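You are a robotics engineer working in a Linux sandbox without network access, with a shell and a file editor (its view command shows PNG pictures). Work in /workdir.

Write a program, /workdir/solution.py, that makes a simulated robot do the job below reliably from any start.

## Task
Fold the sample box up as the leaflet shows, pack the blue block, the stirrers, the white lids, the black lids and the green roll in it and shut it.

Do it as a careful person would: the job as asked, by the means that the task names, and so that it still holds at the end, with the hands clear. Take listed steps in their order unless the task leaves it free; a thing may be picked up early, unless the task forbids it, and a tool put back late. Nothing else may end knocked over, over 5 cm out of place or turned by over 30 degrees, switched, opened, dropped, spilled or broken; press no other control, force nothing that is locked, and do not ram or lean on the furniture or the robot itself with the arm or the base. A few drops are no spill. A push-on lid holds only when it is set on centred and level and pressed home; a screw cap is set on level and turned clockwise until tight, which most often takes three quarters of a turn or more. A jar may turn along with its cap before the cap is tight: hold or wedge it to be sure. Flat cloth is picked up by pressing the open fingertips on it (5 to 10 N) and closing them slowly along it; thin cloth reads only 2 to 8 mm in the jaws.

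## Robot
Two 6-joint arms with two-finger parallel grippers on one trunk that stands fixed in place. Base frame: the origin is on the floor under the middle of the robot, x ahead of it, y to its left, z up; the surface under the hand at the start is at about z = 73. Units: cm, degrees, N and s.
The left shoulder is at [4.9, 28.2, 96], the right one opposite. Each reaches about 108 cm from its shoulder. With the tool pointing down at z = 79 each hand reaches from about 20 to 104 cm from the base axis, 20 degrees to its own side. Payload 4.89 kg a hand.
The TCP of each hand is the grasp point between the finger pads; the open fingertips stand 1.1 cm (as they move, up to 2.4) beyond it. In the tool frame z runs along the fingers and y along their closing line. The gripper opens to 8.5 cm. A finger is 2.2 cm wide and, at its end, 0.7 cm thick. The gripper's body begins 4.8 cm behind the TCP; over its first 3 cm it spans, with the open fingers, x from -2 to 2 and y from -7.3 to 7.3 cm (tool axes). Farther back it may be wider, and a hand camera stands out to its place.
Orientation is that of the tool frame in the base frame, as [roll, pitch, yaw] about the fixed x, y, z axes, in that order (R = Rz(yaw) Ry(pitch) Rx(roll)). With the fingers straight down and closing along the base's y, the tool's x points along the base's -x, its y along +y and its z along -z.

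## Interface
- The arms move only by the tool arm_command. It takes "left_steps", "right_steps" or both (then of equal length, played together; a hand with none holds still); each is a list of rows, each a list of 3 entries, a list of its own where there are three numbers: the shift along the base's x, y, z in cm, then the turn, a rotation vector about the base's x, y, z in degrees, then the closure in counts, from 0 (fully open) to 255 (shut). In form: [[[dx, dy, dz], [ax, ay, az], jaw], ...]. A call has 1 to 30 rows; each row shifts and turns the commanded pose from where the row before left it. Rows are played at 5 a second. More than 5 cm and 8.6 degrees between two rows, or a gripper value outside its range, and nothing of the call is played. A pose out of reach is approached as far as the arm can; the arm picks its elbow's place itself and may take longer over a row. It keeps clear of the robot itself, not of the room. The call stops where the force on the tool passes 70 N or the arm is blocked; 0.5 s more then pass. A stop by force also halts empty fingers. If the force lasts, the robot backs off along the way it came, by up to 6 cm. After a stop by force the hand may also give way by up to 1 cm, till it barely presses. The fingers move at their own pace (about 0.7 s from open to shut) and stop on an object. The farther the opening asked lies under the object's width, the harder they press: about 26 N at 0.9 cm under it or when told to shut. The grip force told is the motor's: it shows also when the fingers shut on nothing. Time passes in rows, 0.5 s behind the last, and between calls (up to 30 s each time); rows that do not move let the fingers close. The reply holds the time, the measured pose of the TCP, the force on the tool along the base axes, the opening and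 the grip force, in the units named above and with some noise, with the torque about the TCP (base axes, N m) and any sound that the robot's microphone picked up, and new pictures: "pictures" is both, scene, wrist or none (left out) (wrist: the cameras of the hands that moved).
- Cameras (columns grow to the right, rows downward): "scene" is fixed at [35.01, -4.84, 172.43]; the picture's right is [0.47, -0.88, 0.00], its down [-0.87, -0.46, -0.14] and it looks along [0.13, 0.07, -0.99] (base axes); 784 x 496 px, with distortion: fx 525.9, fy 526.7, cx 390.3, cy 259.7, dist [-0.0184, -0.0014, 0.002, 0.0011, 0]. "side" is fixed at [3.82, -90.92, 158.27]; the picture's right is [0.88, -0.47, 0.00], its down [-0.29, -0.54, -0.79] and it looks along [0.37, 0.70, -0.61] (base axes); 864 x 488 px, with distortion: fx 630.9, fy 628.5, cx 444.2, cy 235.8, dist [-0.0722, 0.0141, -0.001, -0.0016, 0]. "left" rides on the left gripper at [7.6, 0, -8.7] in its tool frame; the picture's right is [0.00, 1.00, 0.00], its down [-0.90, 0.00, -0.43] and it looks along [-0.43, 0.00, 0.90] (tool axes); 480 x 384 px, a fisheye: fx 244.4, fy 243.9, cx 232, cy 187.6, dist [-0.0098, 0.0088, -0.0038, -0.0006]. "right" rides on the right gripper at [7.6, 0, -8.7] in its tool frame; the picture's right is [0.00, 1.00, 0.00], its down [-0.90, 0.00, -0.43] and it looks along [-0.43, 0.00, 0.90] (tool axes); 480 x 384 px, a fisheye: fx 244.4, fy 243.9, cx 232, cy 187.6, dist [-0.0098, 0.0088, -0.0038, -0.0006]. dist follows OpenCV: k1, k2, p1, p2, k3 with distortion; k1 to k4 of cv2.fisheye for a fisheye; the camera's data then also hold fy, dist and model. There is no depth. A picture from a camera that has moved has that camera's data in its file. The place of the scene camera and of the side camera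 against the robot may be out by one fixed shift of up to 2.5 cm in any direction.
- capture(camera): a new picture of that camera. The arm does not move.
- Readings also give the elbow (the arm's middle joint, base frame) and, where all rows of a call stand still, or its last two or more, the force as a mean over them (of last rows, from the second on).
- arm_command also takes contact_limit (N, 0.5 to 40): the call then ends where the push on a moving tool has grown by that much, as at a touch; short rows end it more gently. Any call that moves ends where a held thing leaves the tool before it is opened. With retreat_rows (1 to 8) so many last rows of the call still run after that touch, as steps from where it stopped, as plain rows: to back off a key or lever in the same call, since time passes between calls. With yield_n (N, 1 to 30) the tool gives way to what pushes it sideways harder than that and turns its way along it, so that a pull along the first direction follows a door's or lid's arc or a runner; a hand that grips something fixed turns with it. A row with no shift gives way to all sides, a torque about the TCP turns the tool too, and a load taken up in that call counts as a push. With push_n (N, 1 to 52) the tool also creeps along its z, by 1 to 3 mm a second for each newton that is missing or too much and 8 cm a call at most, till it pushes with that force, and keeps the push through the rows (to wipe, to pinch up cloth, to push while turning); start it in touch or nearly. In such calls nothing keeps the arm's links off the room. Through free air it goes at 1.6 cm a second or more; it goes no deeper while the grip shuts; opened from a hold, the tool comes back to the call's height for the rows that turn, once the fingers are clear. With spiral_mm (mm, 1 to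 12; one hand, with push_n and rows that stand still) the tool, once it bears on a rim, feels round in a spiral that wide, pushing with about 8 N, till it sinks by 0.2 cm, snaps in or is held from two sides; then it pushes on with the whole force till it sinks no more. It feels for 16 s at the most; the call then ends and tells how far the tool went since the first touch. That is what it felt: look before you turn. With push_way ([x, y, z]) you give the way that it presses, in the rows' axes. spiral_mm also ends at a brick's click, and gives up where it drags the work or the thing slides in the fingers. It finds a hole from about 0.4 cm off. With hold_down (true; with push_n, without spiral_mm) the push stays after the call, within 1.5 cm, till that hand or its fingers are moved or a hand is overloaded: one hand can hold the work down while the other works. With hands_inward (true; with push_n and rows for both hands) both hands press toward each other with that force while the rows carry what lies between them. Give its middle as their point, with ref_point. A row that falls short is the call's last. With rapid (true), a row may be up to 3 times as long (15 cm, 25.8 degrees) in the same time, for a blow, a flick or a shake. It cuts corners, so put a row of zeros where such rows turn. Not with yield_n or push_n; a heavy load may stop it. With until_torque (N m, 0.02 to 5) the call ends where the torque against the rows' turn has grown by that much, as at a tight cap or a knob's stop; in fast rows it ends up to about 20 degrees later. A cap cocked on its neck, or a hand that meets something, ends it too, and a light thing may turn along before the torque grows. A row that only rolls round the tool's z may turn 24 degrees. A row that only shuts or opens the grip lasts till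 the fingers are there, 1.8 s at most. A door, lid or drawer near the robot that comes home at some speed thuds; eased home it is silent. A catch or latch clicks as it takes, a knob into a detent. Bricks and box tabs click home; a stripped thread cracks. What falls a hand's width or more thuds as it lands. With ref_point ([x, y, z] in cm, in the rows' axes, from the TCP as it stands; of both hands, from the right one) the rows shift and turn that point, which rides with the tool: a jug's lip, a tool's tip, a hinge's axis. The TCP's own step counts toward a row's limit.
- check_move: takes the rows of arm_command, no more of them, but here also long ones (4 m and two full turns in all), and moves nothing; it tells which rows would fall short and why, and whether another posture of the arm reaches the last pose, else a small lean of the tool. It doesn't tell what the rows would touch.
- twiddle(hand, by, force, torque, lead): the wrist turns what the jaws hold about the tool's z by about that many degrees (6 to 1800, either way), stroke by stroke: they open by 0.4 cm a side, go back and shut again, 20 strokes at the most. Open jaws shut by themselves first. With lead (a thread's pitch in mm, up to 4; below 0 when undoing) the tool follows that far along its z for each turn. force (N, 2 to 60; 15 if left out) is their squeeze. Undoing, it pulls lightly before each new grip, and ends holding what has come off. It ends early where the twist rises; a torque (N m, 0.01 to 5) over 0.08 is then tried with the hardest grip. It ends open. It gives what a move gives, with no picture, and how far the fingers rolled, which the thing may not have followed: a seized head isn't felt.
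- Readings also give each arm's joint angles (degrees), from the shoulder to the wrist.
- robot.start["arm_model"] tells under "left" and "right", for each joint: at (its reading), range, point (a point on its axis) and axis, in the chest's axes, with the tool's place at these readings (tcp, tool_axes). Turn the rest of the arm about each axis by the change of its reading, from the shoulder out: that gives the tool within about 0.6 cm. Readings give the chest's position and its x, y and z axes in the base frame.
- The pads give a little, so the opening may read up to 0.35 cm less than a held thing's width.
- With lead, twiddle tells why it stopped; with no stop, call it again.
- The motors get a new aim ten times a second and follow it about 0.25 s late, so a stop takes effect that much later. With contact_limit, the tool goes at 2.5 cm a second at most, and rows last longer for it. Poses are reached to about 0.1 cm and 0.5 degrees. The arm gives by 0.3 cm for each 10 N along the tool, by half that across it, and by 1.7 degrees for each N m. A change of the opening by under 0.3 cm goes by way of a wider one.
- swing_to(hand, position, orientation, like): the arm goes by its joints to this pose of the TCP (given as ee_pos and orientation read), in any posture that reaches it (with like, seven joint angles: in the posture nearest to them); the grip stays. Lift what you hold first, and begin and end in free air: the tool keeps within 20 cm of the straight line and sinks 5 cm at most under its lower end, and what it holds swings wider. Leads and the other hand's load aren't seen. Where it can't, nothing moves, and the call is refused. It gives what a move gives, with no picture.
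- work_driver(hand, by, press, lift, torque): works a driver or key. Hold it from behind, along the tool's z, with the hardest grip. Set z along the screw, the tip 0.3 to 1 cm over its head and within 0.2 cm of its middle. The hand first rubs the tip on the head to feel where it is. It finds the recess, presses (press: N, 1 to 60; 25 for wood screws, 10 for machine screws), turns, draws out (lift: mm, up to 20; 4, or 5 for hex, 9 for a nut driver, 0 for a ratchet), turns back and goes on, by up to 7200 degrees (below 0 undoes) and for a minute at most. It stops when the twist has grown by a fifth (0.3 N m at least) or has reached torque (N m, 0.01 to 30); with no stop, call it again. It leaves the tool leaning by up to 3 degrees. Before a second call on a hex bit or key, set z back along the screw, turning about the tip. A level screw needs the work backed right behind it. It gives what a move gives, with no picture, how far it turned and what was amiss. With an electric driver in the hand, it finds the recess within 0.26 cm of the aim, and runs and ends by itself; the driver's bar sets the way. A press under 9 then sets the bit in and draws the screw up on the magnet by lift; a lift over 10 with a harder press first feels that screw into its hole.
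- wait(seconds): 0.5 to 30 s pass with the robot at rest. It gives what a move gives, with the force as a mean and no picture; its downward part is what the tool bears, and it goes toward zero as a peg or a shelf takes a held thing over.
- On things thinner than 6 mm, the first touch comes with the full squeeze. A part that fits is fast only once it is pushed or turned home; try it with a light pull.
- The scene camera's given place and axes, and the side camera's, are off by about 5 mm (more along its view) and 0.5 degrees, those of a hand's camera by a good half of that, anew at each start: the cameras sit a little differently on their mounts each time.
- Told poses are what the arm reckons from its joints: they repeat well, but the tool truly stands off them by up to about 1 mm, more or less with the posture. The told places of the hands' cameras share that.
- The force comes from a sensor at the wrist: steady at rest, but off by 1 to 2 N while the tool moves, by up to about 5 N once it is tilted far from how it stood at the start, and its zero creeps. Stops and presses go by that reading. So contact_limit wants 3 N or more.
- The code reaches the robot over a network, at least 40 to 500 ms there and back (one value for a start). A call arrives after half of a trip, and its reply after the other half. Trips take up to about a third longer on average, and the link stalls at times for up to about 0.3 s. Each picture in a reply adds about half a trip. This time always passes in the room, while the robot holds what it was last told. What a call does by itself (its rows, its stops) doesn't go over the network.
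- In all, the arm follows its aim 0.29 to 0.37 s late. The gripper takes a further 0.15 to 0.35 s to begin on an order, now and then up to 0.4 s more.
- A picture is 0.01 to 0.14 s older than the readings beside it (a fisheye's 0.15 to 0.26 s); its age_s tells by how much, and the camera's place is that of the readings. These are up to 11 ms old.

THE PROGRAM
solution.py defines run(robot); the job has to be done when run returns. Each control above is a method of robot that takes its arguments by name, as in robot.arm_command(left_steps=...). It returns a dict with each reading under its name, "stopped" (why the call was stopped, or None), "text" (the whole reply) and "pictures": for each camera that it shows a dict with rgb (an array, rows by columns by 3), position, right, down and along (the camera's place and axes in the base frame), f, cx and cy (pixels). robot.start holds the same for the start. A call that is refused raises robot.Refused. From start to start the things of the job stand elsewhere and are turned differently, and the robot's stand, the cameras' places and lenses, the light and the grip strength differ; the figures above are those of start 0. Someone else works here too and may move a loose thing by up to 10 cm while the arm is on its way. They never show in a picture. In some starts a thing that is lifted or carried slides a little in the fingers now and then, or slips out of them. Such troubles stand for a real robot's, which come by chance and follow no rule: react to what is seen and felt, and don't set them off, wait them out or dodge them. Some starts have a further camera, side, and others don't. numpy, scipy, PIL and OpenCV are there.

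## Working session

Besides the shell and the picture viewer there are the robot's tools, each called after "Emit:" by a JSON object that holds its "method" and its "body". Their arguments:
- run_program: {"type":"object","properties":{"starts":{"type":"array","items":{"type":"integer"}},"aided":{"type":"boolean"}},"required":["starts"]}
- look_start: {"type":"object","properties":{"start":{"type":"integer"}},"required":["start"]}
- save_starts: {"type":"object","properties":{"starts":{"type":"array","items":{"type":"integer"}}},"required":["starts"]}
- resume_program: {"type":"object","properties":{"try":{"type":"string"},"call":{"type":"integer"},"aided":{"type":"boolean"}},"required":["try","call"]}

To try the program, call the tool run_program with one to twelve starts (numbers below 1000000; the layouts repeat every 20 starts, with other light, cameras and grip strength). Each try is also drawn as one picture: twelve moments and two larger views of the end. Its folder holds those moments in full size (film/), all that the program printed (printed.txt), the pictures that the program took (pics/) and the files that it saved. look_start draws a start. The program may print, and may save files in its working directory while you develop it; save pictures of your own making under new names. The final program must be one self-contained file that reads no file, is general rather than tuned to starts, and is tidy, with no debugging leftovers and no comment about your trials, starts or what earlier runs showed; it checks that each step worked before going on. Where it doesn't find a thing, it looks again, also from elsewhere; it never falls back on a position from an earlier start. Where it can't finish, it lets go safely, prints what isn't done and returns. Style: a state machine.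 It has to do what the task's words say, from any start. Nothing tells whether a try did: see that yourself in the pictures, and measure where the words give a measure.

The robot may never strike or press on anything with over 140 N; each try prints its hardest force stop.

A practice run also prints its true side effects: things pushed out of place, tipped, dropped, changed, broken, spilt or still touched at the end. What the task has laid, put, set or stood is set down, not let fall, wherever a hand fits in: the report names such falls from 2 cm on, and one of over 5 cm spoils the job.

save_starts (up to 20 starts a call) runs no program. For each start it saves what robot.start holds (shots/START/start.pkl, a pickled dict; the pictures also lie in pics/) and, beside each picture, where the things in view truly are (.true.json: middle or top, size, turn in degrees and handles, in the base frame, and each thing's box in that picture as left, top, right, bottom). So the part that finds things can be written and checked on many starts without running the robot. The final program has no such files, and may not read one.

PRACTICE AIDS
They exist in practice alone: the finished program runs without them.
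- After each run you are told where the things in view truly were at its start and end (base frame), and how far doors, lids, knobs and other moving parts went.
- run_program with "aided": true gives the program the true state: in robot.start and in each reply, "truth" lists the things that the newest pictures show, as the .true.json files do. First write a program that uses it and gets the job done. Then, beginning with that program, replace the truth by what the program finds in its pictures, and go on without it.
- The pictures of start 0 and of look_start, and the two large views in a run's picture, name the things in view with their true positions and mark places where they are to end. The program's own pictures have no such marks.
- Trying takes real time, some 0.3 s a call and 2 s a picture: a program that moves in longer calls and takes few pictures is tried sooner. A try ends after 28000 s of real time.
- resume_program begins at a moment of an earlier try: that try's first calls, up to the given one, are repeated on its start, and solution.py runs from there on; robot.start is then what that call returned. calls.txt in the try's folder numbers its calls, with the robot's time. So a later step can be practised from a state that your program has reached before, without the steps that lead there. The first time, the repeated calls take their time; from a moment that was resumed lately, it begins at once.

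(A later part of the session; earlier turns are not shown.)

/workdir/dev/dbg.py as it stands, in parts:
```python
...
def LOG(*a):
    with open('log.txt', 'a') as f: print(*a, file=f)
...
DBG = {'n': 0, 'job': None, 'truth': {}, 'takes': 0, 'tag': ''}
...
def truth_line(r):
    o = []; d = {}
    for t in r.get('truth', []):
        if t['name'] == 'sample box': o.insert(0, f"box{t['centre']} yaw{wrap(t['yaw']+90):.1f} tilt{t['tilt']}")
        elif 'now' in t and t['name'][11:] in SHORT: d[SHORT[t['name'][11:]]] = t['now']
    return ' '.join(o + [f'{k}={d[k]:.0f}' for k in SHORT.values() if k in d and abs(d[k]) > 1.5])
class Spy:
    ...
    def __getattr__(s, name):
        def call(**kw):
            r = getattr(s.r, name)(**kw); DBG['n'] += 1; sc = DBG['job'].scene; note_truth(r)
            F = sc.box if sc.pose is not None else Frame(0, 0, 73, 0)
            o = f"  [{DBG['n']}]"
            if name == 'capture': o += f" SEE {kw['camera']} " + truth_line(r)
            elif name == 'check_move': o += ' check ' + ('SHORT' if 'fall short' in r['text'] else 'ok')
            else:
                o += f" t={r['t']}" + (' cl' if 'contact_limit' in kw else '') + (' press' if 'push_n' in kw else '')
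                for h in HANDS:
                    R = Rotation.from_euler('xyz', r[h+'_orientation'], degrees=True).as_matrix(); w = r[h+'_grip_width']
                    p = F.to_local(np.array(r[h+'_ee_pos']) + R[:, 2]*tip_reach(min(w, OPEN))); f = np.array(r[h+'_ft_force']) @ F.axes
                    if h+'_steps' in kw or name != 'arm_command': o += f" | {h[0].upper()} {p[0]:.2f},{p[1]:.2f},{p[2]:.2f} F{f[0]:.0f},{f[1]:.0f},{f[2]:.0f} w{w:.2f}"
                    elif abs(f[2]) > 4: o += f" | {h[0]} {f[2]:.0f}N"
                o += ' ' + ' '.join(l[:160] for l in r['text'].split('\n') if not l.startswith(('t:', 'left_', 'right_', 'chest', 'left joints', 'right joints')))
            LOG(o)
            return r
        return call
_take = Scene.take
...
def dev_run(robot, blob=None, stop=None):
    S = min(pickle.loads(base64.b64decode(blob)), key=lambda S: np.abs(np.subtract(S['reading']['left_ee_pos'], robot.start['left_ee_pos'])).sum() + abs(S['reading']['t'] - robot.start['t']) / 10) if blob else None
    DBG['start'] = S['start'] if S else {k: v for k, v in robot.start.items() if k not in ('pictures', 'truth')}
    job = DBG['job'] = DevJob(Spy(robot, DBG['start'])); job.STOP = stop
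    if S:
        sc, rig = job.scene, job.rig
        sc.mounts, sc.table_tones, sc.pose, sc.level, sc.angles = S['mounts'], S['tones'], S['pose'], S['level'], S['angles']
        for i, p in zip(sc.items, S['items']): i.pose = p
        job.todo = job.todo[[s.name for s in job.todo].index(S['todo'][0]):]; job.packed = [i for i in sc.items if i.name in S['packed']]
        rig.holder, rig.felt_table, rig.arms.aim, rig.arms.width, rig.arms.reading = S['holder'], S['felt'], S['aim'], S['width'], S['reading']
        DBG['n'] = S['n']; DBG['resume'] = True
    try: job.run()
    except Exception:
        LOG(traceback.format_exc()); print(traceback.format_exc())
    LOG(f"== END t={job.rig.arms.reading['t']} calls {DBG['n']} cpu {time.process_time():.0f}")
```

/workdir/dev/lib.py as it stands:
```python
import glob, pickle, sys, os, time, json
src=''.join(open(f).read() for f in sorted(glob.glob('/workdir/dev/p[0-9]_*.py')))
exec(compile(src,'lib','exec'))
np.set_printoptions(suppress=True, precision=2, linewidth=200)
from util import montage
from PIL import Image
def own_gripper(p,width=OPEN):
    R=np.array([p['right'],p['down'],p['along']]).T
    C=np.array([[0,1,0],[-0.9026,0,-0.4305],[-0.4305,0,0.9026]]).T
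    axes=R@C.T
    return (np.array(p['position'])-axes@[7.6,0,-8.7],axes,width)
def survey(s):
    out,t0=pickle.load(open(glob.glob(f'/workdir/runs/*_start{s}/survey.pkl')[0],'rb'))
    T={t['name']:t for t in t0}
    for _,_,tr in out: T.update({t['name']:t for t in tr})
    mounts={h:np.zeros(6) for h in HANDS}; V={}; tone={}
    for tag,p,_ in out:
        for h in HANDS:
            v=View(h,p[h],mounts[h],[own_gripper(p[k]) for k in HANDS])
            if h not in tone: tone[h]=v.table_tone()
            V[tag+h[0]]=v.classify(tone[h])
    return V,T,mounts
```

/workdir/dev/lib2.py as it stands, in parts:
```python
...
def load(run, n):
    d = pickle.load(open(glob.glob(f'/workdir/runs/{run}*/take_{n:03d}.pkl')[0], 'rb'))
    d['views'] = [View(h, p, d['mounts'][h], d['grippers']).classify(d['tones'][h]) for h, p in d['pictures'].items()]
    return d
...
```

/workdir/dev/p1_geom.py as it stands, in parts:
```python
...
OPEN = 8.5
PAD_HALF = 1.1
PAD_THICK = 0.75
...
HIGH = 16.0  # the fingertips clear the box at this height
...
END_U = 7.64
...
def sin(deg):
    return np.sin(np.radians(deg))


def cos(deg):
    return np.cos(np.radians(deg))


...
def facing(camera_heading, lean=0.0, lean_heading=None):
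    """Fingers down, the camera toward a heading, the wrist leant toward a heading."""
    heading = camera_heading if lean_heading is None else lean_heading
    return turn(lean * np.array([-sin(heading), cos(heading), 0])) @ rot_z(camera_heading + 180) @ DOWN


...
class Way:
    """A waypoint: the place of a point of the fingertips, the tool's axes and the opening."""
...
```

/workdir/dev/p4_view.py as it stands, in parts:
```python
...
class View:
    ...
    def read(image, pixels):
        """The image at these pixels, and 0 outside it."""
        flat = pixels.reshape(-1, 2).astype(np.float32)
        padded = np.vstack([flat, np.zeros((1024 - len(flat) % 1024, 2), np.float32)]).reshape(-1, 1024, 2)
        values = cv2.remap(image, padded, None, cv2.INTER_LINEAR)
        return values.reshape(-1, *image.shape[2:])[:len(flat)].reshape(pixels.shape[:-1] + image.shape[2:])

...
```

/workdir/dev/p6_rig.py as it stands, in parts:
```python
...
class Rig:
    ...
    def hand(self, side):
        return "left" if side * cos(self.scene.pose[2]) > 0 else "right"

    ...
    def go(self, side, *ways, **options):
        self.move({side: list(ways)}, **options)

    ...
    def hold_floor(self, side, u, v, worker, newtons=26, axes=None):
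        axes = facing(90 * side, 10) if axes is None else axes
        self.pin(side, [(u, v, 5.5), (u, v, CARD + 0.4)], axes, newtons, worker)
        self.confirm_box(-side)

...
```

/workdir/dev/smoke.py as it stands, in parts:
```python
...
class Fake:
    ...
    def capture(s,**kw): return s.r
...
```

```bash
cd /workdir && sed -i 's#d=$(ls -d /workdir/runs/$1\* | tail -1)#d=/workdir/runs/$1#' S L && sed -i "s#runs/{run}\*/take#runs/{run}/take#" dev/lib2.py && r=028_start1; n=$(grep "= FOLD roll the front" runs/$r/log.txt | head -1 | sed 's/.*call \([0-9]*\),.*/\1/'); ./S $r $((n-16)) $((n+34)) 'crease\|check\|fit' | sed 's/ t=[0-9.]*//; s/| [lr] [0-9]*N//' | cut -c1-150; ./S 028_start7 100 139 'crease\|check\|fit' | sed 's/ t=[0-9.]*//; s/| [lr] [0-9]*N//' | cut -c1-150
```

```text
  [59]  | R -4.37,-8.89,2.53 F-0,-0,1 w2.00 
  [60]  | R -8.03,-8.65,8.06 F-0,-0,-1 w5.00 
== CHECK_FOLD fold the right front ear in (after call 60, cpu 5)
  [61] | L 4.93,7.51,15.92 F1,0,-0 | R 5.00,-7.54,16.00 F-1,0,0 
  [62] SEE left box[39.5, 0.9, 73.1] yaw3.0 RS=80 LS=81 RFE=86 LFE=83 RBE=-32 LBE=-33
  [63] SEE right box[39.5, 0.9, 73.1] yaw3.0 RS=80 LS=81 RFE=86 LFE=83 RBE=-32 LBE=-33
== FOLD lift the front wall (after call 63, cpu 6)
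  [64] | L -1.07,1.74,5.41 F0,0,0 | R -11.93,-12.06,16.03 F-0,0,-0 
  [65] cl | L -1.03,1.77,0.60 F-0,1,1 
  [66] press | L -1.01,1.76,0.36 F-8,5,46 w8.60 
  [67] SEE right box[39.5, 0.9, 73.1] yaw3.0 RS=81 LS=81 RFE=86 LFE=83 LBE=-33
  [68]  | R -13.03,-11.47,9.00 F0,0,0 w1.53 
  [69]  | R -13.04,-11.41,2.49 F-0,0,-0 w1.53 
  [70] cl  | R -12.97,-11.46,0.08 F0,0,-0 w1.53 stopped in row 5 (right hand): TOUCH
  [71]  | R -13.08,-10.65,0.11 F0,-26,12 w1.53 
  [72]  | R -10.16,-16.73,4.60 F-0,1,-0 w1.53 
== CHECK_FOLD lift the front wall (after call 72, cpu 6)
  [73] | L 4.83,7.41,15.85 F-0,-0,0 | R 4.93,-7.55,16.00 F-1,-0,-0 
  [74] SEE left box[39.6, 1.0, 73.1] yaw2.0 RS=81 LS=81 RFE=86 LFE=83 RBE=-32 LBE=-33 FW=24
  [75] SEE right box[39.6, 1.0, 73.1] yaw2.0 RS=81 LS=81 RFE=86 LFE=83 RBE=-32 LBE=-33 FW=24
== FOLD roll the front wall over (after call 75, cpu 7)
  [76] | L 3.51,1.47,5.53 F-0,0,0 | R -15.12,-2.12,16.00 F0,0,-1 
  [77] cl | L 3.51,1.52,0.74 F-1,-0,1 
  [78] press | L 3.52,1.50,0.52 F-8,3,29 
  [79] SEE right box[39.6, 1.0, 73.1] yaw2.0 RS=81 LS=81 RFE=86 LFE=83 RBE=-32 LBE=-33 FW=24
  [80]  | R -8.75,-1.99,7.39 F-2,-1,4 
  [81]  | R -6.06,-1.98,0.89 F-3,0,1 w5.45 
  [82]  | R -7.28,-1.99,1.33 F-0,-0,-6 w5.12 
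  [83]  | R -7.29,-2.01,0.98 F-2,0,-4 w5.12 
  [84]  | R -7.39,-1.96,5.28 F-7,-1,6 w1.55 stopped in row 8 (right hand): the held thing left the tool
  [85]  | R -7.04,-1.97,6.84 F-4,1,4 w0.92 
  [86]  | R -7.19,-1.97,4.68 F-12,-1,13 w1.04 
  [87]  | R -7.24,-1.97,4.65 F-12,-1,17 w0.97 
  [88]  | R -7.18,-1.97,4.68 F-11,-3,24 w0.88 
== CHECK_FOLD roll the front wall over (after call 88, cpu 7)
  [89] | L 4.76,7.62,15.86 F0,-0,0 | R 5.05,-7.60,15.67 F-0,1,-0 
  [90] SEE left box[41.2, 0.6, 73.2] yaw3.0 RS=81 LS=81 RFE=86 LFE=83 RBE=-32 LBE=-33 FW=39 IW=20
  [91] SEE right box[41.2, 0.6, 73.2] yaw3.0 RS=81 LS=81 RFE=86 LFE=83 RBE=-32 LBE=-33 FW=39 IW=20
== FOLD roll the front wall over (after call 91, cpu 9)
  [92] | L 3.42,1.52,5.53 F0,0,0 | R -15.05,-2.08,15.99 F-1,-0,-0 
  [93] cl | L 3.47,1.49,0.76 F-1,0,1 
  [94] press | L 3.47,1.45,0.52 F-8,3,29 
  [95] SEE right box[41.2, 0.6, 73.1] yaw3.0 RS=81 LS=81 LFE=83 RBE=-32 LBE=-33 FW=39 WT=44 IW=20
  [96]  | R -8.92,-2.01,7.23 F-0,-0,0 
  [97]  | R -6.25,-1.98,1.45 F-8,0,18 w5.08 
  [98]  | R -7.35,-2.01,1.36 F-0,3,0 w4.89 
  [99]  | R -7.43,-2.02,1.27 F-3,0,7 w4.96 
  [100]  | R -7.11,-2.09,7.14 F-3,-1,4 w0.97 
  [101]  | R -7.25,-2.09,4.90 F-9,-4,13 w1.12 
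  [102]  | R -7.33,-2.11,4.70 F-10,-3,13 w0.97 
  [103]  | R -7.31,-2.10,4.67 F-11,-4,17 w0.84 
== CHECK_FOLD roll the front wall over (after call 103, cpu 10)
  [104] | L 4.79,7.57,15.80 F0,-0,0 | R 5.03,-7.57,16.00 F-0,0,0 
  [105] SEE left box[42.6, 0.2, 73.1] yaw3.0 RS=81 LS=81 RFE=86 LFE=83 RBE=-32 LBE=-33 WT=44 IW=20
  [106] SEE right box[42.6, 0.2, 73.1] yaw3.0 RS=81 LS=81 RFE=86 LFE=83 RBE=-32 LBE=-33 WT=44 IW=20
== FOLD roll the front wall over (after call 106, cpu 12)
  [107] | L 3.53,1.46,5.48 F-0,-0,-0 | R -15.03,-2.08,15.99 F-1,-0,0 
  [108] cl | L 3.50,1.47,0.68 F-0,1,0 
  [109] press | L 3.53,1.48,0.51 F-8,2,31 
  [100] | L -7.48,-1.95,1.98 F-2,-2,4 w4.28  
  [101] | L -7.70,-1.95,1.89 F-5,-2,12 w4.28  
  [102] | L -7.41,-1.95,6.82 F-1,-1,2 w0.64  stopped in row 9 (left hand): the held thing left the tool
  [103] | L -7.00,-1.97,7.09 F-2,-1,3 w0.60  
  [104] | L -6.86,-1.97,5.36 F1,0,1 w0.00  stopped in row 6 (left hand): the held thing left the tool
  [105] | L -7.01,-1.94,5.04 F4,-1,13 w0.00  
  [106] | L -7.03,-1.97,5.03 F4,-1,14 w0.00  
  [107] | L -7.03,-1.98,5.01 F4,-2,17 w0.00  
== CHECK_FOLD roll the front wall over (after call 107, cpu 8)
  [108] | L 4.91,-7.50,15.86 F0,-0,-0 | R 5.12,7.59,15.48 F0,0,0 
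  [109] SEE left box[66.9, -0.4, 73.1] yaw-179.0 RS=80 LS=81 RFE=84 LFE=83 RBE=-30 LBE=-30 WT=50 IW=41
  [110] SEE right box[66.9, -0.4, 73.1] yaw-179.0 RS=80 LS=81 RFE=84 LFE=83 RBE=-30 LBE=-30 WT=50 IW=41
== FOLD roll the front wall over (after call 110, cpu 10)
  [111] | L -14.91,-2.02,15.97 F1,0,-0 | R 3.59,1.51,5.53 F1,0,1 
  [112] cl | R 3.51,1.55,0.73 F0,-0,0 
  [113] press | R 3.51,1.52,0.54 F7,4,29 
  [114] SEE left box[66.9, -0.4, 73.1] yaw-179.0 RS=80 LS=81 LFE=83 RBE=-30 LBE=-30 FW=47 WT=50 IW=41
  [115] | L -8.92,-1.93,7.21 F0,-0,-0  
  [116] | L -6.56,-1.95,1.82 F-5,-2,18 w4.60  
  [117] | L -7.56,-1.96,1.68 F-3,-1,4 w4.36  
  [118] | L -7.77,-1.97,1.62 F-5,-2,11 w4.36  
  [119] | L -7.50,-1.94,6.30 F-2,1,4 w1.00  stopped in row 9 (left hand): the held thing left the tool
  [120] | L -6.94,-1.93,7.37 F-2,3,3 w0.76  
  [121] | L -7.34,-1.95,5.45 F-7,1,14 w0.84  
  [122] | L -7.40,-1.94,5.29 F-8,1,14 w0.84  
  [123] | L -7.41,-1.94,5.11 F-8,1,14 w0.84  
== CHECK_FOLD roll the front wall over (after call 123, cpu 10)
  [124] | L 5.00,-7.57,15.81 F1,-0,0 | R 5.07,7.58,15.53 F0,-1,-0 
  [125] SEE left box[65.4, -0.1, 73.1] yaw-179.0 RS=80 LS=80 RFE=84 LFE=83 RBE=-30 LBE=-30 FW=39 IW=31
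  [126] SEE right box[65.4, -0.1, 73.1] yaw-179.0 RS=80 LS=80 RFE=84 LFE=83 RBE=-30 LBE=-30 FW=39 IW=31
== FOLD roll the front wall over (after call 126, cpu 12)
  [127] | L -15.00,-2.01,16.08 F1,-0,-0 | R 3.49,1.45,5.46 F0,0,0 
  [128] cl | R 3.46,1.43,0.65 F1,0,0 
  [129] press | R 3.46,1.40,0.54 F7,5,30 
  [130] SEE left box[65.5, -0.1, 73.1] yaw-179.0 RS=80 LS=80 RFE=84 LFE=83 RBE=-30 LBE=-30 FW=39 IW=31
  [131] | L -8.82,-2.02,7.15 F1,-0,-0  
  [132] | L -6.53,-1.96,1.86 F-5,-1,20 w4.60  
  [133] | L -7.52,-1.94,1.70 F-3,-0,4 w4.36  
  [134] | L -7.71,-1.96,1.62 F-6,-1,12 w4.36  
  [135] | L -7.51,-1.94,6.80 F-2,0,4 w0.80  stopped in row 9 (left hand): the held thing left the tool
  [136] | L -7.02,-1.95,7.09 F-4,1,5 w0.76  
  [137] | L -7.37,-1.96,5.08 F-9,0,13 w0.84  
  [138] | L -7.36,-1.95,4.96 F-10,1,14 w0.84  
  [139] | L -7.16,-1.98,4.83 F-4,-1,16 w0.32  
== CHECK_FOLD roll the front wall over (after call 139, cpu 12)
```

```bash
cd /workdir && python3 - <<'EOF'
s=open('B').read()
s=s.replace("if not x.startswith('stop=')]","if not x.startswith(('stop=','+'))]").replace("+ ['dev/dbg.py'])","+ ['dev/dbg.py'] + [f'dev/{x[1:]}.py' for x in sys.argv[1:] if x[0]=='+'])")
open('B','w').write(s)
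s=open('dev/dbg.py').read()
s=s.replace("""            LOG(o)
            return r""","""            if DBG.get('verbose') and name == 'arm_command': o += ' :: ' + truth_line(r)
            LOG(o)
            return r""")
s+='''
def SEE(rig, *cams):
    for c in cams:
        try: rig.arms.robot.capture(camera=c)
        except rig.arms.robot.Refused: pass
'''
open('dev/dbg.py','w').write(s)
EOF
cat > dev/e10.py <<'EOF'

def roll_front(rig):
    side, camera = rig.front_side, np.sign(rig.toward_robot - 90)
    def behind(inward, z, width, turned=0, step=1.5, rest=0):
        reach = PAD_HALF * sin(turned) + (width / 2 + PAD_THICK) * cos(turned)
        return Way([inward - END_U - reach, 2 * side, z], facing((90 + camera * turned) * side), width, step, rest=rest)
    def astride(inward, z, width, step=0.8, rest=0):
        return Way([inward - END_U, 2 * side, z], facing(90 * side), width, step, rest=rest)
    rig.hold_floor(-side, 3.5, 1.5, Way([-15, 2 * side, HIGH], facing((90 + camera * 80) * side), OPEN), 30, facing(0, 18))
    DBG['verbose'] = True
    up = [behind(-10.2 * cos(a) - 0.1, 10.2 * sin(a) - 2.2 + a / 100, 0, min(80, 140 - 1.8 * a)) for a in range(22, 78, 11)]
    over = [behind(0.1 + 4.3 * sin(a), 4.9 + 4.0 * cos(a) + a / 200, OPEN, step=1.2) for a in range(0, 91, 15)]
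    down = [behind(4.3, 3.6, OPEN, step=0.7), behind(4.35, 3.2, 6.5, step=0.6), behind(4.35, 2.8, 4.0, step=0.6, rest=1),
            behind(4.35, 0.6, 4.0, step=0.8, rest=1)]
    W = rig.hand(side)
    rig.go(side, behind(-10.6, 10, 0, 80, 4.0), behind(-10.4, 1.4, 0, 80, 2.5), *up, behind(-2.0, 8.8, OPEN), over[0])
    SEE(rig, W)
    for ways in (over[1:3], over[3:5], over[5:], down[:1], down[1:2], down[2:3], down[3:], [astride(1.2, 0.7, 3.0, 0.3)], [astride(0.8, 0.8, 2.2, 0.3)], [astride(0.35, 1.2, 0.0, 0.2, rest=3)]):
        rig.go(side, *ways); SEE(rig, W)
    raise SystemExit
EOF
sed -i 's/    except Exception:$/    except SystemExit: pass\n    except Exception:/' dev/dbg.py; ./B 028_start7:77 028_start1:75 +e10
```

```text
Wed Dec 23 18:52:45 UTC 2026
```

Emit:
{"method": "resume_program", "body": {"try": "028_start1", "call": 75, "aided": true}}

```text
start 1: the program ran to its end; ended at 178 s after 29 calls; force stops 0; side effects: sample box is still touched; sample box front is still touched; sample box inner is still touched; picture: runs/029_start1/film.png
truly, at the start (base frame, cm): sample box middle [39.4, 0.8, 73.1], turned -87.0 degrees; blue block middle [57.9, 25.8, 73.8], turned 37.0 degrees; sample box inside top [39.6, 0.8, 73.3], turned -87.0 degrees; stirrers middle [24.6, -20.5, 73.8], turned -88.0 degrees; white lids middle [36.1, 24.6, 73.8], turned -102.0 degrees; black lids middle [51.7, -21.9, 73.8], turned 9.0 degrees; green roll middle [44.0, 21.0, 73.8], turned -144.0 degrees; sample box right lid wing middle [59.8, -9.0, 73.1], turned to 0.0 degrees (shut 90.0, open 0.0); sample box right back ear middle [50.0, -10.6, 73.1], turned to 0.0 degrees (shut 90.0, open 0.0); folded blue t-shirt middle [43.1, 50.8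, 75.9], turned -89.0 degrees; sample box left lid wing middle [58.6, 12.9, 73.1], turned to 0.0 degrees (shut 90.0, open 0.0); leaflet middle [68.6, -46.5, 86.3], turned -90.0 degrees; folded red t-shirt middle [43.8, 51.1, 73.9], turned -91.0 degrees; brass thumb nut middle [42.7, -40.7, 79.9], turned -90.0 degrees; sample box left back ear middle [48.7, 13.4, 73.1], turned to 0.0 degrees (shut 90.0, open 0.0); sample box lid middle [58.9, 1.9, 73.1], turned to 0.0 degrees (shut 90.0, open 0.0)
truly, at the end (base frame, cm): sample box middle [39.7, 1.0, 73.1], turned -88.0 degrees; blue block middle [57.9, 25.8, 73.8], turned 37.0 degrees; sample box inside top [39.8, 1.0, 73.3], turned -88.0 degrees; stirrers middle [24.6, -20.5, 73.8], turned -88.0 degrees; white lids middle [36.1, 24.6, 73.8], turned -102.0 degrees; black lids middle [51.7, -21.9, 73.8], turned 9.0 degrees; green roll middle [44.0, 23.0, 73.8], turned -144.0 degrees; sample box wall top middle [32.3, 0.7, 77.8], turned to 95.3 degrees (shut 90.0, open 0.0); sample box inner wall middle [33.5, 0.7, 75.6], turned to 64.2 degrees (shut 90.0, open 0.0); sample box front wall middle [32.0, 0.7, 75.5], turned to 88.7 degrees (shut 90.0, open 0.0); sample box right front ear middle [32.6, -6.1, 75.5], turned to 89.5 degrees (shut 90.0, open 0.0); sample box back wall middle [49.7, 1.4, 73.1], turned to 0.2 degrees (shut 90.0, open 0.0); sample box left front ear middle [32.1, 7.4, 75.5], turned to 89.5 degrees (shut 90.0, open 0.0); sample box left side middle [39.3, 10.6, 75.5], turned to 89.8 degrees (shut 90.0, open 0.0); sample box right side middle [40.1, -8.7, 75.5], turned to 89.8 degrees (shut 90.0, open 0.0); sample box left back ear middle [48.8, 12.4, 75.5], turned to -33.3 degrees (shut 90.0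, open 0.0)
truly, parts that move: sample box right lid wing turns from 90 (shut) to 0 (open) degrees: 0 at the start, 0 to 0 on the way, 0 at the end; sample box right back ear turns from 90 (shut) to 0 (open) degrees: 0 at the start, -53.4 to 0 on the way, -31.8 at the end; sample box left lid wing turns from 90 (shut) to 0 (open) degrees: 0 at the start, 0 to 0 on the way, 0 at the end; sample box left back ear turns from 90 (shut) to 0 (open) degrees: 0 at the start, -59.6 to 0.1 on the way, -33.3 at the end; sample box lid turns from 90 (shut) to 0 (open) degrees: 0 at the start, 0 to 0 on the way, 0 at the end; sample box right side turns from 90 (shut) to 0 (open) degrees: 0 at the start, 0 to 154.3 on the way, 89.8 at the end; sample box left side turns from 90 (shut) to 0 (open) degrees: 0 at the start, 0 to 156.2 on the way, 89.8 at the end; sample box back wall turns from 90 (shut) to 0 (open) degrees: -0 at the start, -0 to 0.2 on the way, 0.2 at the end
```

Emit:
{"method": "resume_program", "body": {"try": "028_start7", "call": 77, "aided": true}}

```text
start 7: the program ran to its end; ended at 188 s after 29 calls; force stops 0; side effects: sample box is still touched; sample box front is still touched; sample box inner is still touched; picture: runs/030_start7/film.png
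truly, at the start (base frame, cm): sample box middle [66.3, -0.8, 73.1], turned 89.0 degrees; blue block middle [68.5, 20.9, 73.8], turned -132.0 degrees; sample box inside top [66.1, -0.8, 73.3], turned 89.0 degrees; stirrers middle [51.4, -21.8, 73.8], turned -169.0 degrees; white lids middle [43.9, 20.6, 73.8], turned 157.0 degrees; black lids middle [63.4, -23.8, 73.8], turned 20.0 degrees; green roll middle [52.2, 19.7, 73.8], turned 37.0 degrees; brass thumb nut middle [57.7, -45.7, 79.9], turned -90.0 degrees; folded blue t-shirt middle [58.1, 45.8, 75.9], turned -89.0 degrees; folded red t-shirt middle [58.8, 46.1, 73.9], turned -91.0 degrees; rusty wheel middle [49.7, -34.5, 74.1], turned -90.0 degrees; sample box left side middle [66.1, -12.8, 73.1], turned to 0.0 degrees (shut 90.0, open 0.0); yellow bridge middle [57.7, -51.5, 78.6], turned -90.0 degrees; sample box left back ear middle [56.2, -12.6, 73.1], turned to 0.0 degrees (shut 90.0, open 0.0); sample box left front ear middle [76.4, -12.9, 73.1], turned to -0.0 degrees (shut 90.0, open 0.0); new wheel middle [57.7, -51.5, 76.9], turned -90.0 degrees
truly, at the end (base frame, cm): sample box middle [66.8, -0.5, 73.1], turned 91.0 degrees; blue block middle [68.4, 22.0, 73.8], turned -133.0 degrees; sample box inside top [66.6, -0.5, 73.3], turned 91.0 degrees; stirrers middle [51.4, -21.8, 73.8], turned -169.0 degrees; white lids middle [43.9, 20.6, 73.8], turned 157.0 degrees; black lids middle [63.4, -23.8, 73.8], turned 20.0 degrees; green roll middle [52.2, 19.7, 73.8], turned 37.0 degrees; sample box inner wall middle [73.8, -0.3, 75.8], turned to 109.0 degrees (shut 90.0, open 0.0); sample box front wall middle [74.5, -0.3, 75.5], turned to 90.0 degrees (shut 90.0, open 0.0); sample box wall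 top middle [74.1, -0.3, 78.0], turned to 71.2 degrees (shut 90.0, open 0.0); sample box right front ear middle [74.0, 6.5, 75.6], turned to 89.6 degrees (shut 90.0, open 0.0); sample box back wall middle [56.8, -0.7, 73.1], turned to 0.3 degrees (shut 90.0, open 0.0); sample box left front ear middle [74.3, -7.1, 75.6], turned to 89.6 degrees (shut 90.0, open 0.0); sample box left side middle [67.0, -10.2, 75.5], turned to 88.4 degrees (shut 90.0, open 0.0); sample box right side middle [66.6, 9.2, 75.5], turned to 88.4 degrees (shut 90.0, open 0.0); sample box left back ear middle [57.5, -11.7, 75.4], turned to -30.5 degrees (shut 90.0, open 0.0)
truly, parts that move: sample box left side turns from 90 (shut) to 0 (open) degrees: 0 at the start, 0 to 152.2 on the way, 88.4 at the end; sample box left back ear turns from 90 (shut) to 0 (open) degrees: 0 at the start, -45.5 to 0.1 on the way, -30.5 at the end; sample box left front ear turns from 90 (shut) to 0 (open) degrees: -0 at the start, -45.5 to 155.5 on the way, 89.6 at the end; sample box left lid wing turns from 90 (shut) to 0 (open) degrees: 0 at the start, 0 to 0 on the way, 0 at the end; sample box right lid wing turns from 90 (shut) to 0 (open) degrees: 0 at the start, 0 to 0 on the way, -0 at the end; sample box right back ear turns from 90 (shut) to 0 (open) degrees: 0 at the start, -42.4 to 0 on the way, -30.4 at the end; sample box right side turns from 90 (shut) to 0 (open) degrees: 0 at the start, 0 to 151.3 on the way, 88.4 at the end; sample box lid turns from 90 (shut) to 0 (open) degrees: 0 at the start, 0 to 0 on the way, -0 at the end
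```

```bash
cd /workdir; for r in 029_start1 030_start7; do echo "--- $r"; ./S $r 0 999 'crease\|check\|fit' | sed 's/ t=[0-9.]*//; s/| [lr] [0-9]*N//; s/box\[[^]]*\] yaw[-0-9.]*//; s/RBE=-.. //; s/LBE=-..//' | cut -c1-150 | tail -23; done; ls runs/029_start1/pics | head -40
```

```text
--- 029_start1
  [83] SEE right  RS=81 LS=81 RFE=89 LFE=89  FW=89 WT=6 IW=5
  [84]  | R -10.49,-2.00,8.51 F-4,-1,0  ::  RS=81 LS=81 RFE=106 LFE=107  FW=93 WT=13 IW=11
  [85] SEE right  RS=81 LS=81 RFE=106 LFE=107  FW=93 WT=13 IW=11
  [86]  | R -8.76,-1.99,7.40 F-2,0,4  ::  RS=81 LS=81 RFE=107 LFE=108  FW=93 WT=31 IW=14
  [87] SEE right  RS=81 LS=81 RFE=107 LFE=108  FW=93 WT=31 IW=14
  [88]  | R -8.02,-1.94,5.79 F0,-1,8 w8.60  ::  RS=82 LS=82 RFE=105 LFE=105  FW=92 WT=58 IW=14
  [89] SEE right  RS=82 LS=82 RFE=105 LFE=105  FW=92 WT=58 IW=14
  [90]  | R -8.17,-1.94,3.84 F0,-1,5 w8.60  ::  RS=92 LS=90 RFE=96 LFE=93  FW=91 WT=97 IW=11
  [91] SEE right  RS=92 LS=90 RFE=96 LFE=93  FW=91 WT=97 IW=11
  [92]  | R -7.08,-1.95,3.53 F1,-0,6 w6.72  ::  RS=92 LS=90 RFE=95 LFE=92  FW=90 WT=97 IW=16
  [93] SEE right  RS=92 LS=90 RFE=95 LFE=92  FW=90 WT=97 IW=16
  [94]  | R -5.85,-1.93,3.10 F1,-1,5 w4.20  ::  RS=92 LS=90 RFE=94 LFE=90  FW=90 WT=98 IW=25
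  [95] SEE right  RS=92 LS=90 RFE=94 LFE=90  FW=90 WT=98 IW=25
  [96]  | R -5.83,-1.92,1.05 F3,0,7 w4.48  ::  RS=92 LS=90 RFE=91 LFE=90  FW=90 WT=98 IW=58
  [97] SEE right  RS=92 LS=90 RFE=91 LFE=90  FW=90 WT=98 IW=58
  [98]  | R -5.97,-1.92,1.24 F8,1,6 w4.24  ::   FW=89 WT=98 IW=61
  [99] SEE right   FW=89 WT=98 IW=61
  [100]  | R -6.13,-1.92,1.63 F13,-2,14 w3.77  ::   FW=89 WT=97 IW=61
  [101] SEE right   FW=89 WT=97 IW=61
  [102]  | R -6.74,-1.93,2.41 F-12,-2,10 w1.83 stopped in row 5 (right hand): the held thing left the tool ::   FW=89 WT=95 IW=64
  [103]  | R -6.74,-1.93,2.40 F-6,-5,39 w1.83  ::   FW=89 WT=95 IW=64
  [104] SEE right   FW=89 WT=95 IW=64
== END calls 104 cpu 1
--- 030_start7
  [85] SEE left   FW=90 WT=6 IW=5
  [86] | L -10.44,-2.00,8.60 F-2,-0,-0   ::  RS=80 LS=80 RFE=107 LFE=107  FW=93 WT=13 IW=12
  [87] SEE left  RS=80 LS=80 RFE=107 LFE=107  FW=93 WT=13 IW=12
  [88] | L -8.85,-1.97,7.40 F-1,1,3 w8.60   ::  RS=80 LS=80 RFE=107 LFE=107  FW=93 WT=32 IW=14
  [89] SEE left  RS=80 LS=80 RFE=107 LFE=107  FW=93 WT=32 IW=14
  [90] | L -8.21,-1.92,5.79 F1,1,7 w8.64   ::  RS=81 LS=81 RFE=106 LFE=106  FW=92 WT=57 IW=14
  [91] SEE left  RS=82 LS=81 RFE=106 LFE=106  FW=92 WT=58 IW=14
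  [92] | L -8.25,-1.91,3.82 F1,-0,5 w8.64   ::  RS=91 LS=91 RFE=98 LFE=98  FW=91 WT=93 IW=12
  [93] SEE left  RS=91 LS=91 RFE=98 LFE=98  FW=91 WT=93 IW=12
  [94] | L -7.21,-1.93,3.49 F2,0,5 w6.68   ::  RS=90 LS=90 RFE=91 LFE=90  FW=90 WT=98 IW=14
  [95] SEE left   FW=90 WT=98 IW=14
  [96] | L -6.02,-1.95,3.07 F1,0,5 w4.20   ::   FW=90 WT=98 IW=24
  [97] SEE left   FW=90 WT=98 IW=24
  [98] | L -6.13,-1.93,1.04 F0,-1,6 w4.20   ::   FW=90 WT=98 IW=58
  [99] SEE left   FW=90 WT=98 IW=58
  [100] | L -6.43,-1.96,0.97 F2,-1,0 w3.12  stopped in row 2 (left hand): the held thing left the tool ::   FW=88 WT=96 IW=54
  [101] | L -6.54,-1.97,0.95 F-0,-0,4 w2.80   ::   FW=89 WT=97 IW=57
  [102] SEE left   FW=89 WT=97 IW=57
  [103] | L -6.81,-1.98,0.96 F3,0,4 w2.28   ::   FW=89 WT=92 IW=69
  [104] SEE left   FW=89 WT=92 IW=69
  [105] | L -7.45,-1.99,1.08 F-3,2,-4 w0.92   ::   FW=90 WT=71 IW=109
  [106] SEE left   FW=90 WT=71 IW=109
== END calls 106 cpu 1
098_right.json
098_right.png
099_left.json
099_left.png
100_right.json
100_right.png
105_right.json
105_right.png
107_right.json
107_right.png
109_right.json
109_right.png
112_right.json
112_right.png
114_right.json
114_right.png
116_right.json
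116_right.png
118_right.json
118_right.png
120_right.json
120_right.png
122_right.json
122_right.png
125_right.json
125_right.png
127_right.json
127_right.png
130_right.json
130_right.png
```

```bash
cd /workdir && ls && ls dev && wc -l dev/p*.py && cat B && cat L && cat S
```

```text
B
L
S
__pycache__
dev
pics
runs
shots
solution.py
start0
avg.pkl
base.py
base2.py
col.py
dbg.py
e1.py
e10.py
e2.py
e3.py
e4.py
e5.py
e6.py
e7.py
e8.py
e9.py
lib.py
lib2.py
old
old_fold.py
opt.py
opt2.py
opt3.py
p1_geom.py
p2_arms.py
p3_model.py
p4_view.py
p5_find.py
p6_rig.py
p7_fold.py
p8_pack.py
p9_job.py
smoke.py
t1.py
t10.py
t2.py
t3.py
t4.py
t5.py
t6.py
t7.py
t8.py
t9.py
util.py
  129 dev/p1_geom.py
  149 dev/p2_arms.py
  112 dev/p3_model.py
  101 dev/p4_view.py
  190 dev/p5_find.py
  235 dev/p6_rig.py
  206 dev/p7_fold.py
  191 dev/p8_pack.py
  230 dev/p9_job.py
 1543 total
#!/usr/bin/env python3
"""B [try:call ...] [stop=step name]: dev build"""
import sys, glob, base64, py_compile, os, pickle
os.chdir('/workdir')
a = [x.split(':') for x in sys.argv[1:] if not x.startswith(('stop=','+'))]; stop = next((x[5:] for x in sys.argv[1:] if x.startswith('stop=')), None)
blob = base64.b64encode(pickle.dumps([pickle.load(open(glob.glob(f'runs/{r}/state_{int(n):03d}.pkl')[0], 'rb')) for r, n in a])).decode() if a else None
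src = ''.join(open(f).read() for f in sorted(glob.glob('dev/p[0-9]_*.py')) + ['dev/dbg.py'] + [f'dev/{x[1:]}.py' for x in sys.argv[1:] if x[0]=='+'])
open('solution.py', 'w').write(src + f'\ndef run(robot):\n    dev_run(robot, {blob!r}, {stop!r})\n')
py_compile.compile('solution.py', doraise=True); os.system('date')
#!/bin/bash
# L prefix : print printed + log
d=/workdir/runs/$1; echo $d; cat $d/printed.txt | tail -20; cat $d/log.txt
#!/bin/bash
# S run from to : log between calls
d=/workdir/runs/$1
awk -v a=$2 -v b=$3 '{ if (match($0,/^  \[[0-9]+\]/)) n=substr($0,4,RLENGTH-4)+0; if (n>=a && n<=b) print }' $d/log.txt | sed -e 's/ (the readings are from after the stop)//; s/; the commanded pose is now the measured one//; s/ tilt0//; s/ w8.[45][0-9]//g; s/ stops so far: [0-9]*, the hardest at [0-9]* N//; s/the force on the tool changed by as much as was asked.*/TOUCH/; s/ RS=.. LS=.. RFE=90 LFE=90//' | grep -v "${4:-XXXX}" | cut -c1-200
```

```bash
cd /workdir && cat dev/p1_geom.py dev/p2_arms.py
```

```text
"""Folds the sample box in the leaflet's order, packs the five items and shuts the lid.

The box's frame has its origin under the middle of the box's floor, u toward the lid, v to the left and z up.
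Lengths are in cm, angles in degrees and forces in N.
"""
import itertools
import re
from collections import Counter, namedtuple
from enum import Enum, auto

import cv2
import numpy as np
from scipy.spatial.transform import Rotation

# The robot
TABLE_Z = 73.0
HANDS = ("left", "right")
DOWN = np.diag([-1.0, 1.0, -1.0])
OPEN = 8.5
PAD_HALF = 1.1
PAD_THICK = 0.75
GIVE = 0.034  # how far the arm gives for each N
WRIST_LENGTH = 24.2
WRIST_OFFSET = 12.7
WRIST_CLEAR = 28.8  # the wrist can't come nearer to its arm's column
ROLL_LIMIT = 171.0
HIGH = 16.0  # the fingertips clear the box at this height

# The box's blank
CARD = 0.3
MID = CARD / 2
WALL = 4.72
SIDE_V = 9.64
END_U = 7.64
EAR_U = 7.32
LID_U = END_U + WALL
LID_V = 9.2
FLAP_U = 26.62
FLAP = 3.9
WING = 3.9
FRONT_U = -17.9


def sin(deg):
    return np.sin(np.radians(deg))


def cos(deg):
    return np.cos(np.radians(deg))


def turn(vector):
    return Rotation.from_rotvec(np.radians(vector)).as_matrix()


def rot_x(deg):
    return turn([deg, 0, 0])


def rot_y(deg):
    return turn([0, deg, 0])


def rot_z(deg):
    return turn([0, 0, deg])


def tip_reach(width):
    """How far the fingertips stand beyond the TCP at this opening."""
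    return np.sqrt(5.75 ** 2 - (width / 2 - 0.57) ** 2) - 3.3


def jaw_counts(width):
    return int(np.clip(round(255 * (1 - width / OPEN)), 0, 255))


def facing(camera_heading, lean=0.0, lean_heading=None):
    """Fingers down, the camera toward a heading, the wrist leant toward a heading."""
    heading = camera_heading if lean_heading is None else lean_heading
    return turn(lean * np.array([-sin(heading), cos(heading), 0])) @ rot_z(camera_heading + 180) @ DOWN


def wrap(deg):
    return (deg + 180) % 360 - 180


def block_distance(points, corners):
    """How far the points are from the block that the corners span; below 0 within it."""
    beyond = np.maximum(corners.min(0) - points, points - corners.max(0))
    return np.linalg.norm(np.maximum(beyond, 0), axis=-1) + np.minimum(beyond.max(-1), 0)


def attitude(axes):
    """The tool's axes as [lean about x, lean about y, camera heading]."""
    swing = np.cross([0, 0, -1.0], axes[:, 2])
    size = np.linalg.norm(swing)
    lean = swing / max(size, 1e-9) * np.degrees(np.arctan2(size, -axes[2, 2]))
    camera = turn(-lean) @ axes[:, 0]
    return np.array([lean[0], lean[1], np.degrees(np.arctan2(camera[1], camera[0]))])


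def axes_of(angles):
    return turn([angles[0], angles[1], 0]) @ facing(angles[2])


class Way:
    """A waypoint: the place of a point of the fingertips, the tool's axes and the opening."""

    def __init__(self, point, axes, width, step=4.0, offset=(0, 0, 0), rest=0):
        self.axes = axes
        self.tcp = np.asarray(point, float) - np.asarray(offset, float) - axes[:, 2] * tip_reach(width)
        self.width, self.step, self.rest = width, step, rest


class Frame:
    """A level frame on the table."""

    def __init__(self, x, y, z, yaw):
        self.origin, self.yaw, self.axes = np.array([x, y, z], float), yaw, rot_z(yaw)

    def to_base(self, points):
        return self.origin + np.asarray(points, float) @ self.axes.T

    def to_local(self, points):
        return (np.asarray(points, float) - self.origin) @ self.axes


class Failed(Exception):
    """A move or a look didn't go as it should."""


class Arms:
    """Turns waypoints into rows and keeps track of what the arms were last told."""

    def __init__(self, robot):
        self.robot = robot
        self.reading = robot.start
        self.aim = {hand: self.pose(hand) for hand in HANDS}
        self.width = {hand: self.opening(hand) for hand in HANDS}
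        self.column = {hand: np.add(robot.start["chest position"], robot.start["arm_model"][hand]["point"][0])[:2]
                       for hand in HANDS}
        self.heard = ""

    def pose(self, hand):
        axes = Rotation.from_euler("xyz", self.reading[hand + "_orientation"], degrees=True).as_matrix()
        return np.array(self.reading[hand + "_ee_pos"], float), axes

    def opening(self, hand):
        return min(OPEN, self.reading[hand + "_grip_width"])

    def force(self, hand):
        return np.array(self.reading[hand + "_ft_force"], float)

    def tip(self, hand):
        tcp, axes = self.pose(hand)
        return tcp + axes[:, 2] * tip_reach(self.opening(hand))

    def send(self, rows, **options):
        self.reading = self.robot.arm_command(**{hand + "_steps": r for hand, r in rows.items()}, **options)
        self.heard += self.reading["text"]
        if self.reading["stopped"]:
            self.aim = {hand: self.pose(hand) for hand in HANDS}
        return self.reading["stopped"]

    def wrist(self, hand, tcp, axes):
        """Where the wrist stands, seen from above, from its arm's column."""
        return (tcp - WRIST_LENGTH * axes[:, 2])[:2] - self.column[hand]

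    def roll(self, hand, tcp, axes):
        """The last joint's angle in this pose; it can't pass through 180 degrees."""
        wrist = self.wrist(hand, tcp, axes)
        swing = np.degrees(np.arcsin(min(1.0, WRIST_OFFSET / np.linalg.norm(wrist))))
        pan = np.degrees(np.arctan2(wrist[1], wrist[0])) + (swing if hand == "left" else -swing)
        return wrap(attitude(axes)[2] - pan - 180)

    def eased(self, hand, tcp, axes):
        """The axes, leant away from the arm's column and turned off the last joint's stop where that is needed."""
        wrist = self.wrist(hand, tcp, axes)
        distance = np.linalg.norm(wrist)
        lean = np.degrees(max(0.0, WRIST_CLEAR - distance) / WRIST_LENGTH)
        axes = turn(lean * np.array([-wrist[1], wrist[0], 0]) / distance) @ axes
        roll = self.roll(hand, tcp, axes)
        return rot_z(np.clip(roll, -ROLL_LIMIT, ROLL_LIMIT) - roll) @ axes

    def sample(self, frame, tracks):
        """One pose and opening for each row and hand; the hands' waypoints are reached together."""
        poses = {hand: [] for hand in tracks}
        now = {hand: self.aim[hand] for hand in tracks}
        for k in range(max(map(len, tracks.values()))):
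            legs, count, rest = {}, 1, 0
            for hand, track in tracks.items():
                way = track[min(k, len(track) - 1)]
                tcp = frame.to_base(way.tcp)
                axes = self.eased(hand, tcp, frame.axes @ way.axes)
                shift, start = tcp - now[hand][0], attitude(now[hand][1])
                spin = attitude(axes) - start
                spin[2] = wrap(spin[2])
                if abs(spin[2]) > 30:
                    rolled = self.roll(hand, tcp, axes) - self.roll(hand, *now[hand])
                    spin[2] += 360 * round((rolled - spin[2]) / 360)
                count = max(count, np.linalg.norm(shift) / way.step, np.linalg.norm(spin) / 8.0)
                rest = max(rest, way.rest if k < len(track) else 0)
                legs[hand] = (now[hand][0], start, shift, spin, way.width)
                now[hand] = (tcp, axes)
            count = int(np.ceil(count - 1e-6))
            for hand, (tcp, start, shift, spin, width) in legs.items():
                for part in np.minimum(np.arange(1, count + rest + 1) / count, 1.0):
                    poses[hand].append((tcp + part * shift, axes_of(start + part * spin), width))
        return poses

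    def rows_along(self, poses):
        """Rows from the present aim through the poses, with the number of the pose each row heads for."""
        rows, index = {hand: [] for hand in poses}, []
        now = dict(self.aim)
        for k in range(len(next(iter(poses.values())))):
            legs = {}
            for hand, track in poses.items():
                tcp, axes, width = track[k]
                spin = Rotation.from_matrix(axes @ now[hand][1].T).as_rotvec(degrees=True)
                legs[hand] = (tcp - now[hand][0], spin, width)
                now[hand] = (tcp, axes)
            count = int(max(max(np.linalg.norm(s) / 4.9, np.linalg.norm(w) / 8.5) for s, w, _ in legs.values())) + 1
            for hand, (shift, spin, width) in legs.items():
                rows[hand] += [[(shift / count).tolist(), (spin / count).tolist(), jaw_counts(width)]] * count
            index += [k] * count
        return rows, index

    def move(self, frame, tracks, carrying=False, **options):
        """Plays the waypoints; returns why the move was stopped, or None."""
        poses = self.sample(frame, tracks)
        while next(iter(poses.values())):
            rows, index = self.rows_along(poses)
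            count = max(n for n in range(1, min(30, len(index)) + 1) if n == len(index) or index[n] != index[n - 1])
            stopped = self.send({hand: r[:count] for hand, r in rows.items()}, **options)
            done = index[count - 1]
            if stopped:
                row = re.search(r"row (\d+)", stopped)
                done = index[min(int(row.group(1)), count) - 1] if row else done
            for hand, track in poses.items():
                self.width[hand] = track[done][2]
                if not stopped:
                    short = f"{hand} hand out of reach" in self.reading["text"]
                    self.aim[hand] = self.pose(hand) if short else track[done][:2]
            if stopped and (carrying or "left the tool" not in stopped):
                return stopped
            poses = {hand: track[min(done + 1, len(track) - bool(stopped)):] for hand, track in poses.items()}
        return None

    def reaches(self, frame, hand, ways):
        """Whether the arm can follow these waypoints."""
        poses = self.sample(frame, {hand: ways})[hand]
        rows, now = [], self.aim[hand]
        for tcp, axes, width in poses[::-(len(poses) // 12 + 1)][::-1]:
            spin = Rotation.from_matrix(axes @ now[1].T).as_rotvec(degrees=True)
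            rows.append([(tcp - now[0]).tolist(), spin.tolist(), jaw_counts(width)])
            now = (tcp, axes)
        return "fall short" not in self.robot.check_move(**{hand + "_steps": rows})["text"]

    def settle(self, hand):
        """Takes the measured pose of a hand in free air as its aim, if the two have drifted apart."""
        if np.linalg.norm(self.pose(hand)[0] - self.aim[hand][0]) > 0.12:
            self.aim[hand] = self.pose(hand)

    def capture(self, hand):
        """A picture from a hand that is at rest in free air."""
        self.reading = {**self.reading, **self.robot.capture(camera=hand)}
        self.settle(hand)
        return self.reading["pictures"][hand]

    def press(self, hand, newtons):
        """Presses straight down with one hand and leaves the push on."""
        rows = [[[0, 0, 0], [0, 0, 0], jaw_counts(self.width[hand])]] * 4
        self.send({hand: rows}, push_n=newtons, hold_down=True, push_way=[0, 0, -1])

    def unpress(self, hand):
        """After a kept push the aim lies below the tool by what the arm gives."""
        tcp, axes = self.pose(hand)
        self.aim[hand] = (tcp - [0, 0, GIVE * max(0.0, self.force(hand)[2])], self.aim[hand][1])
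```

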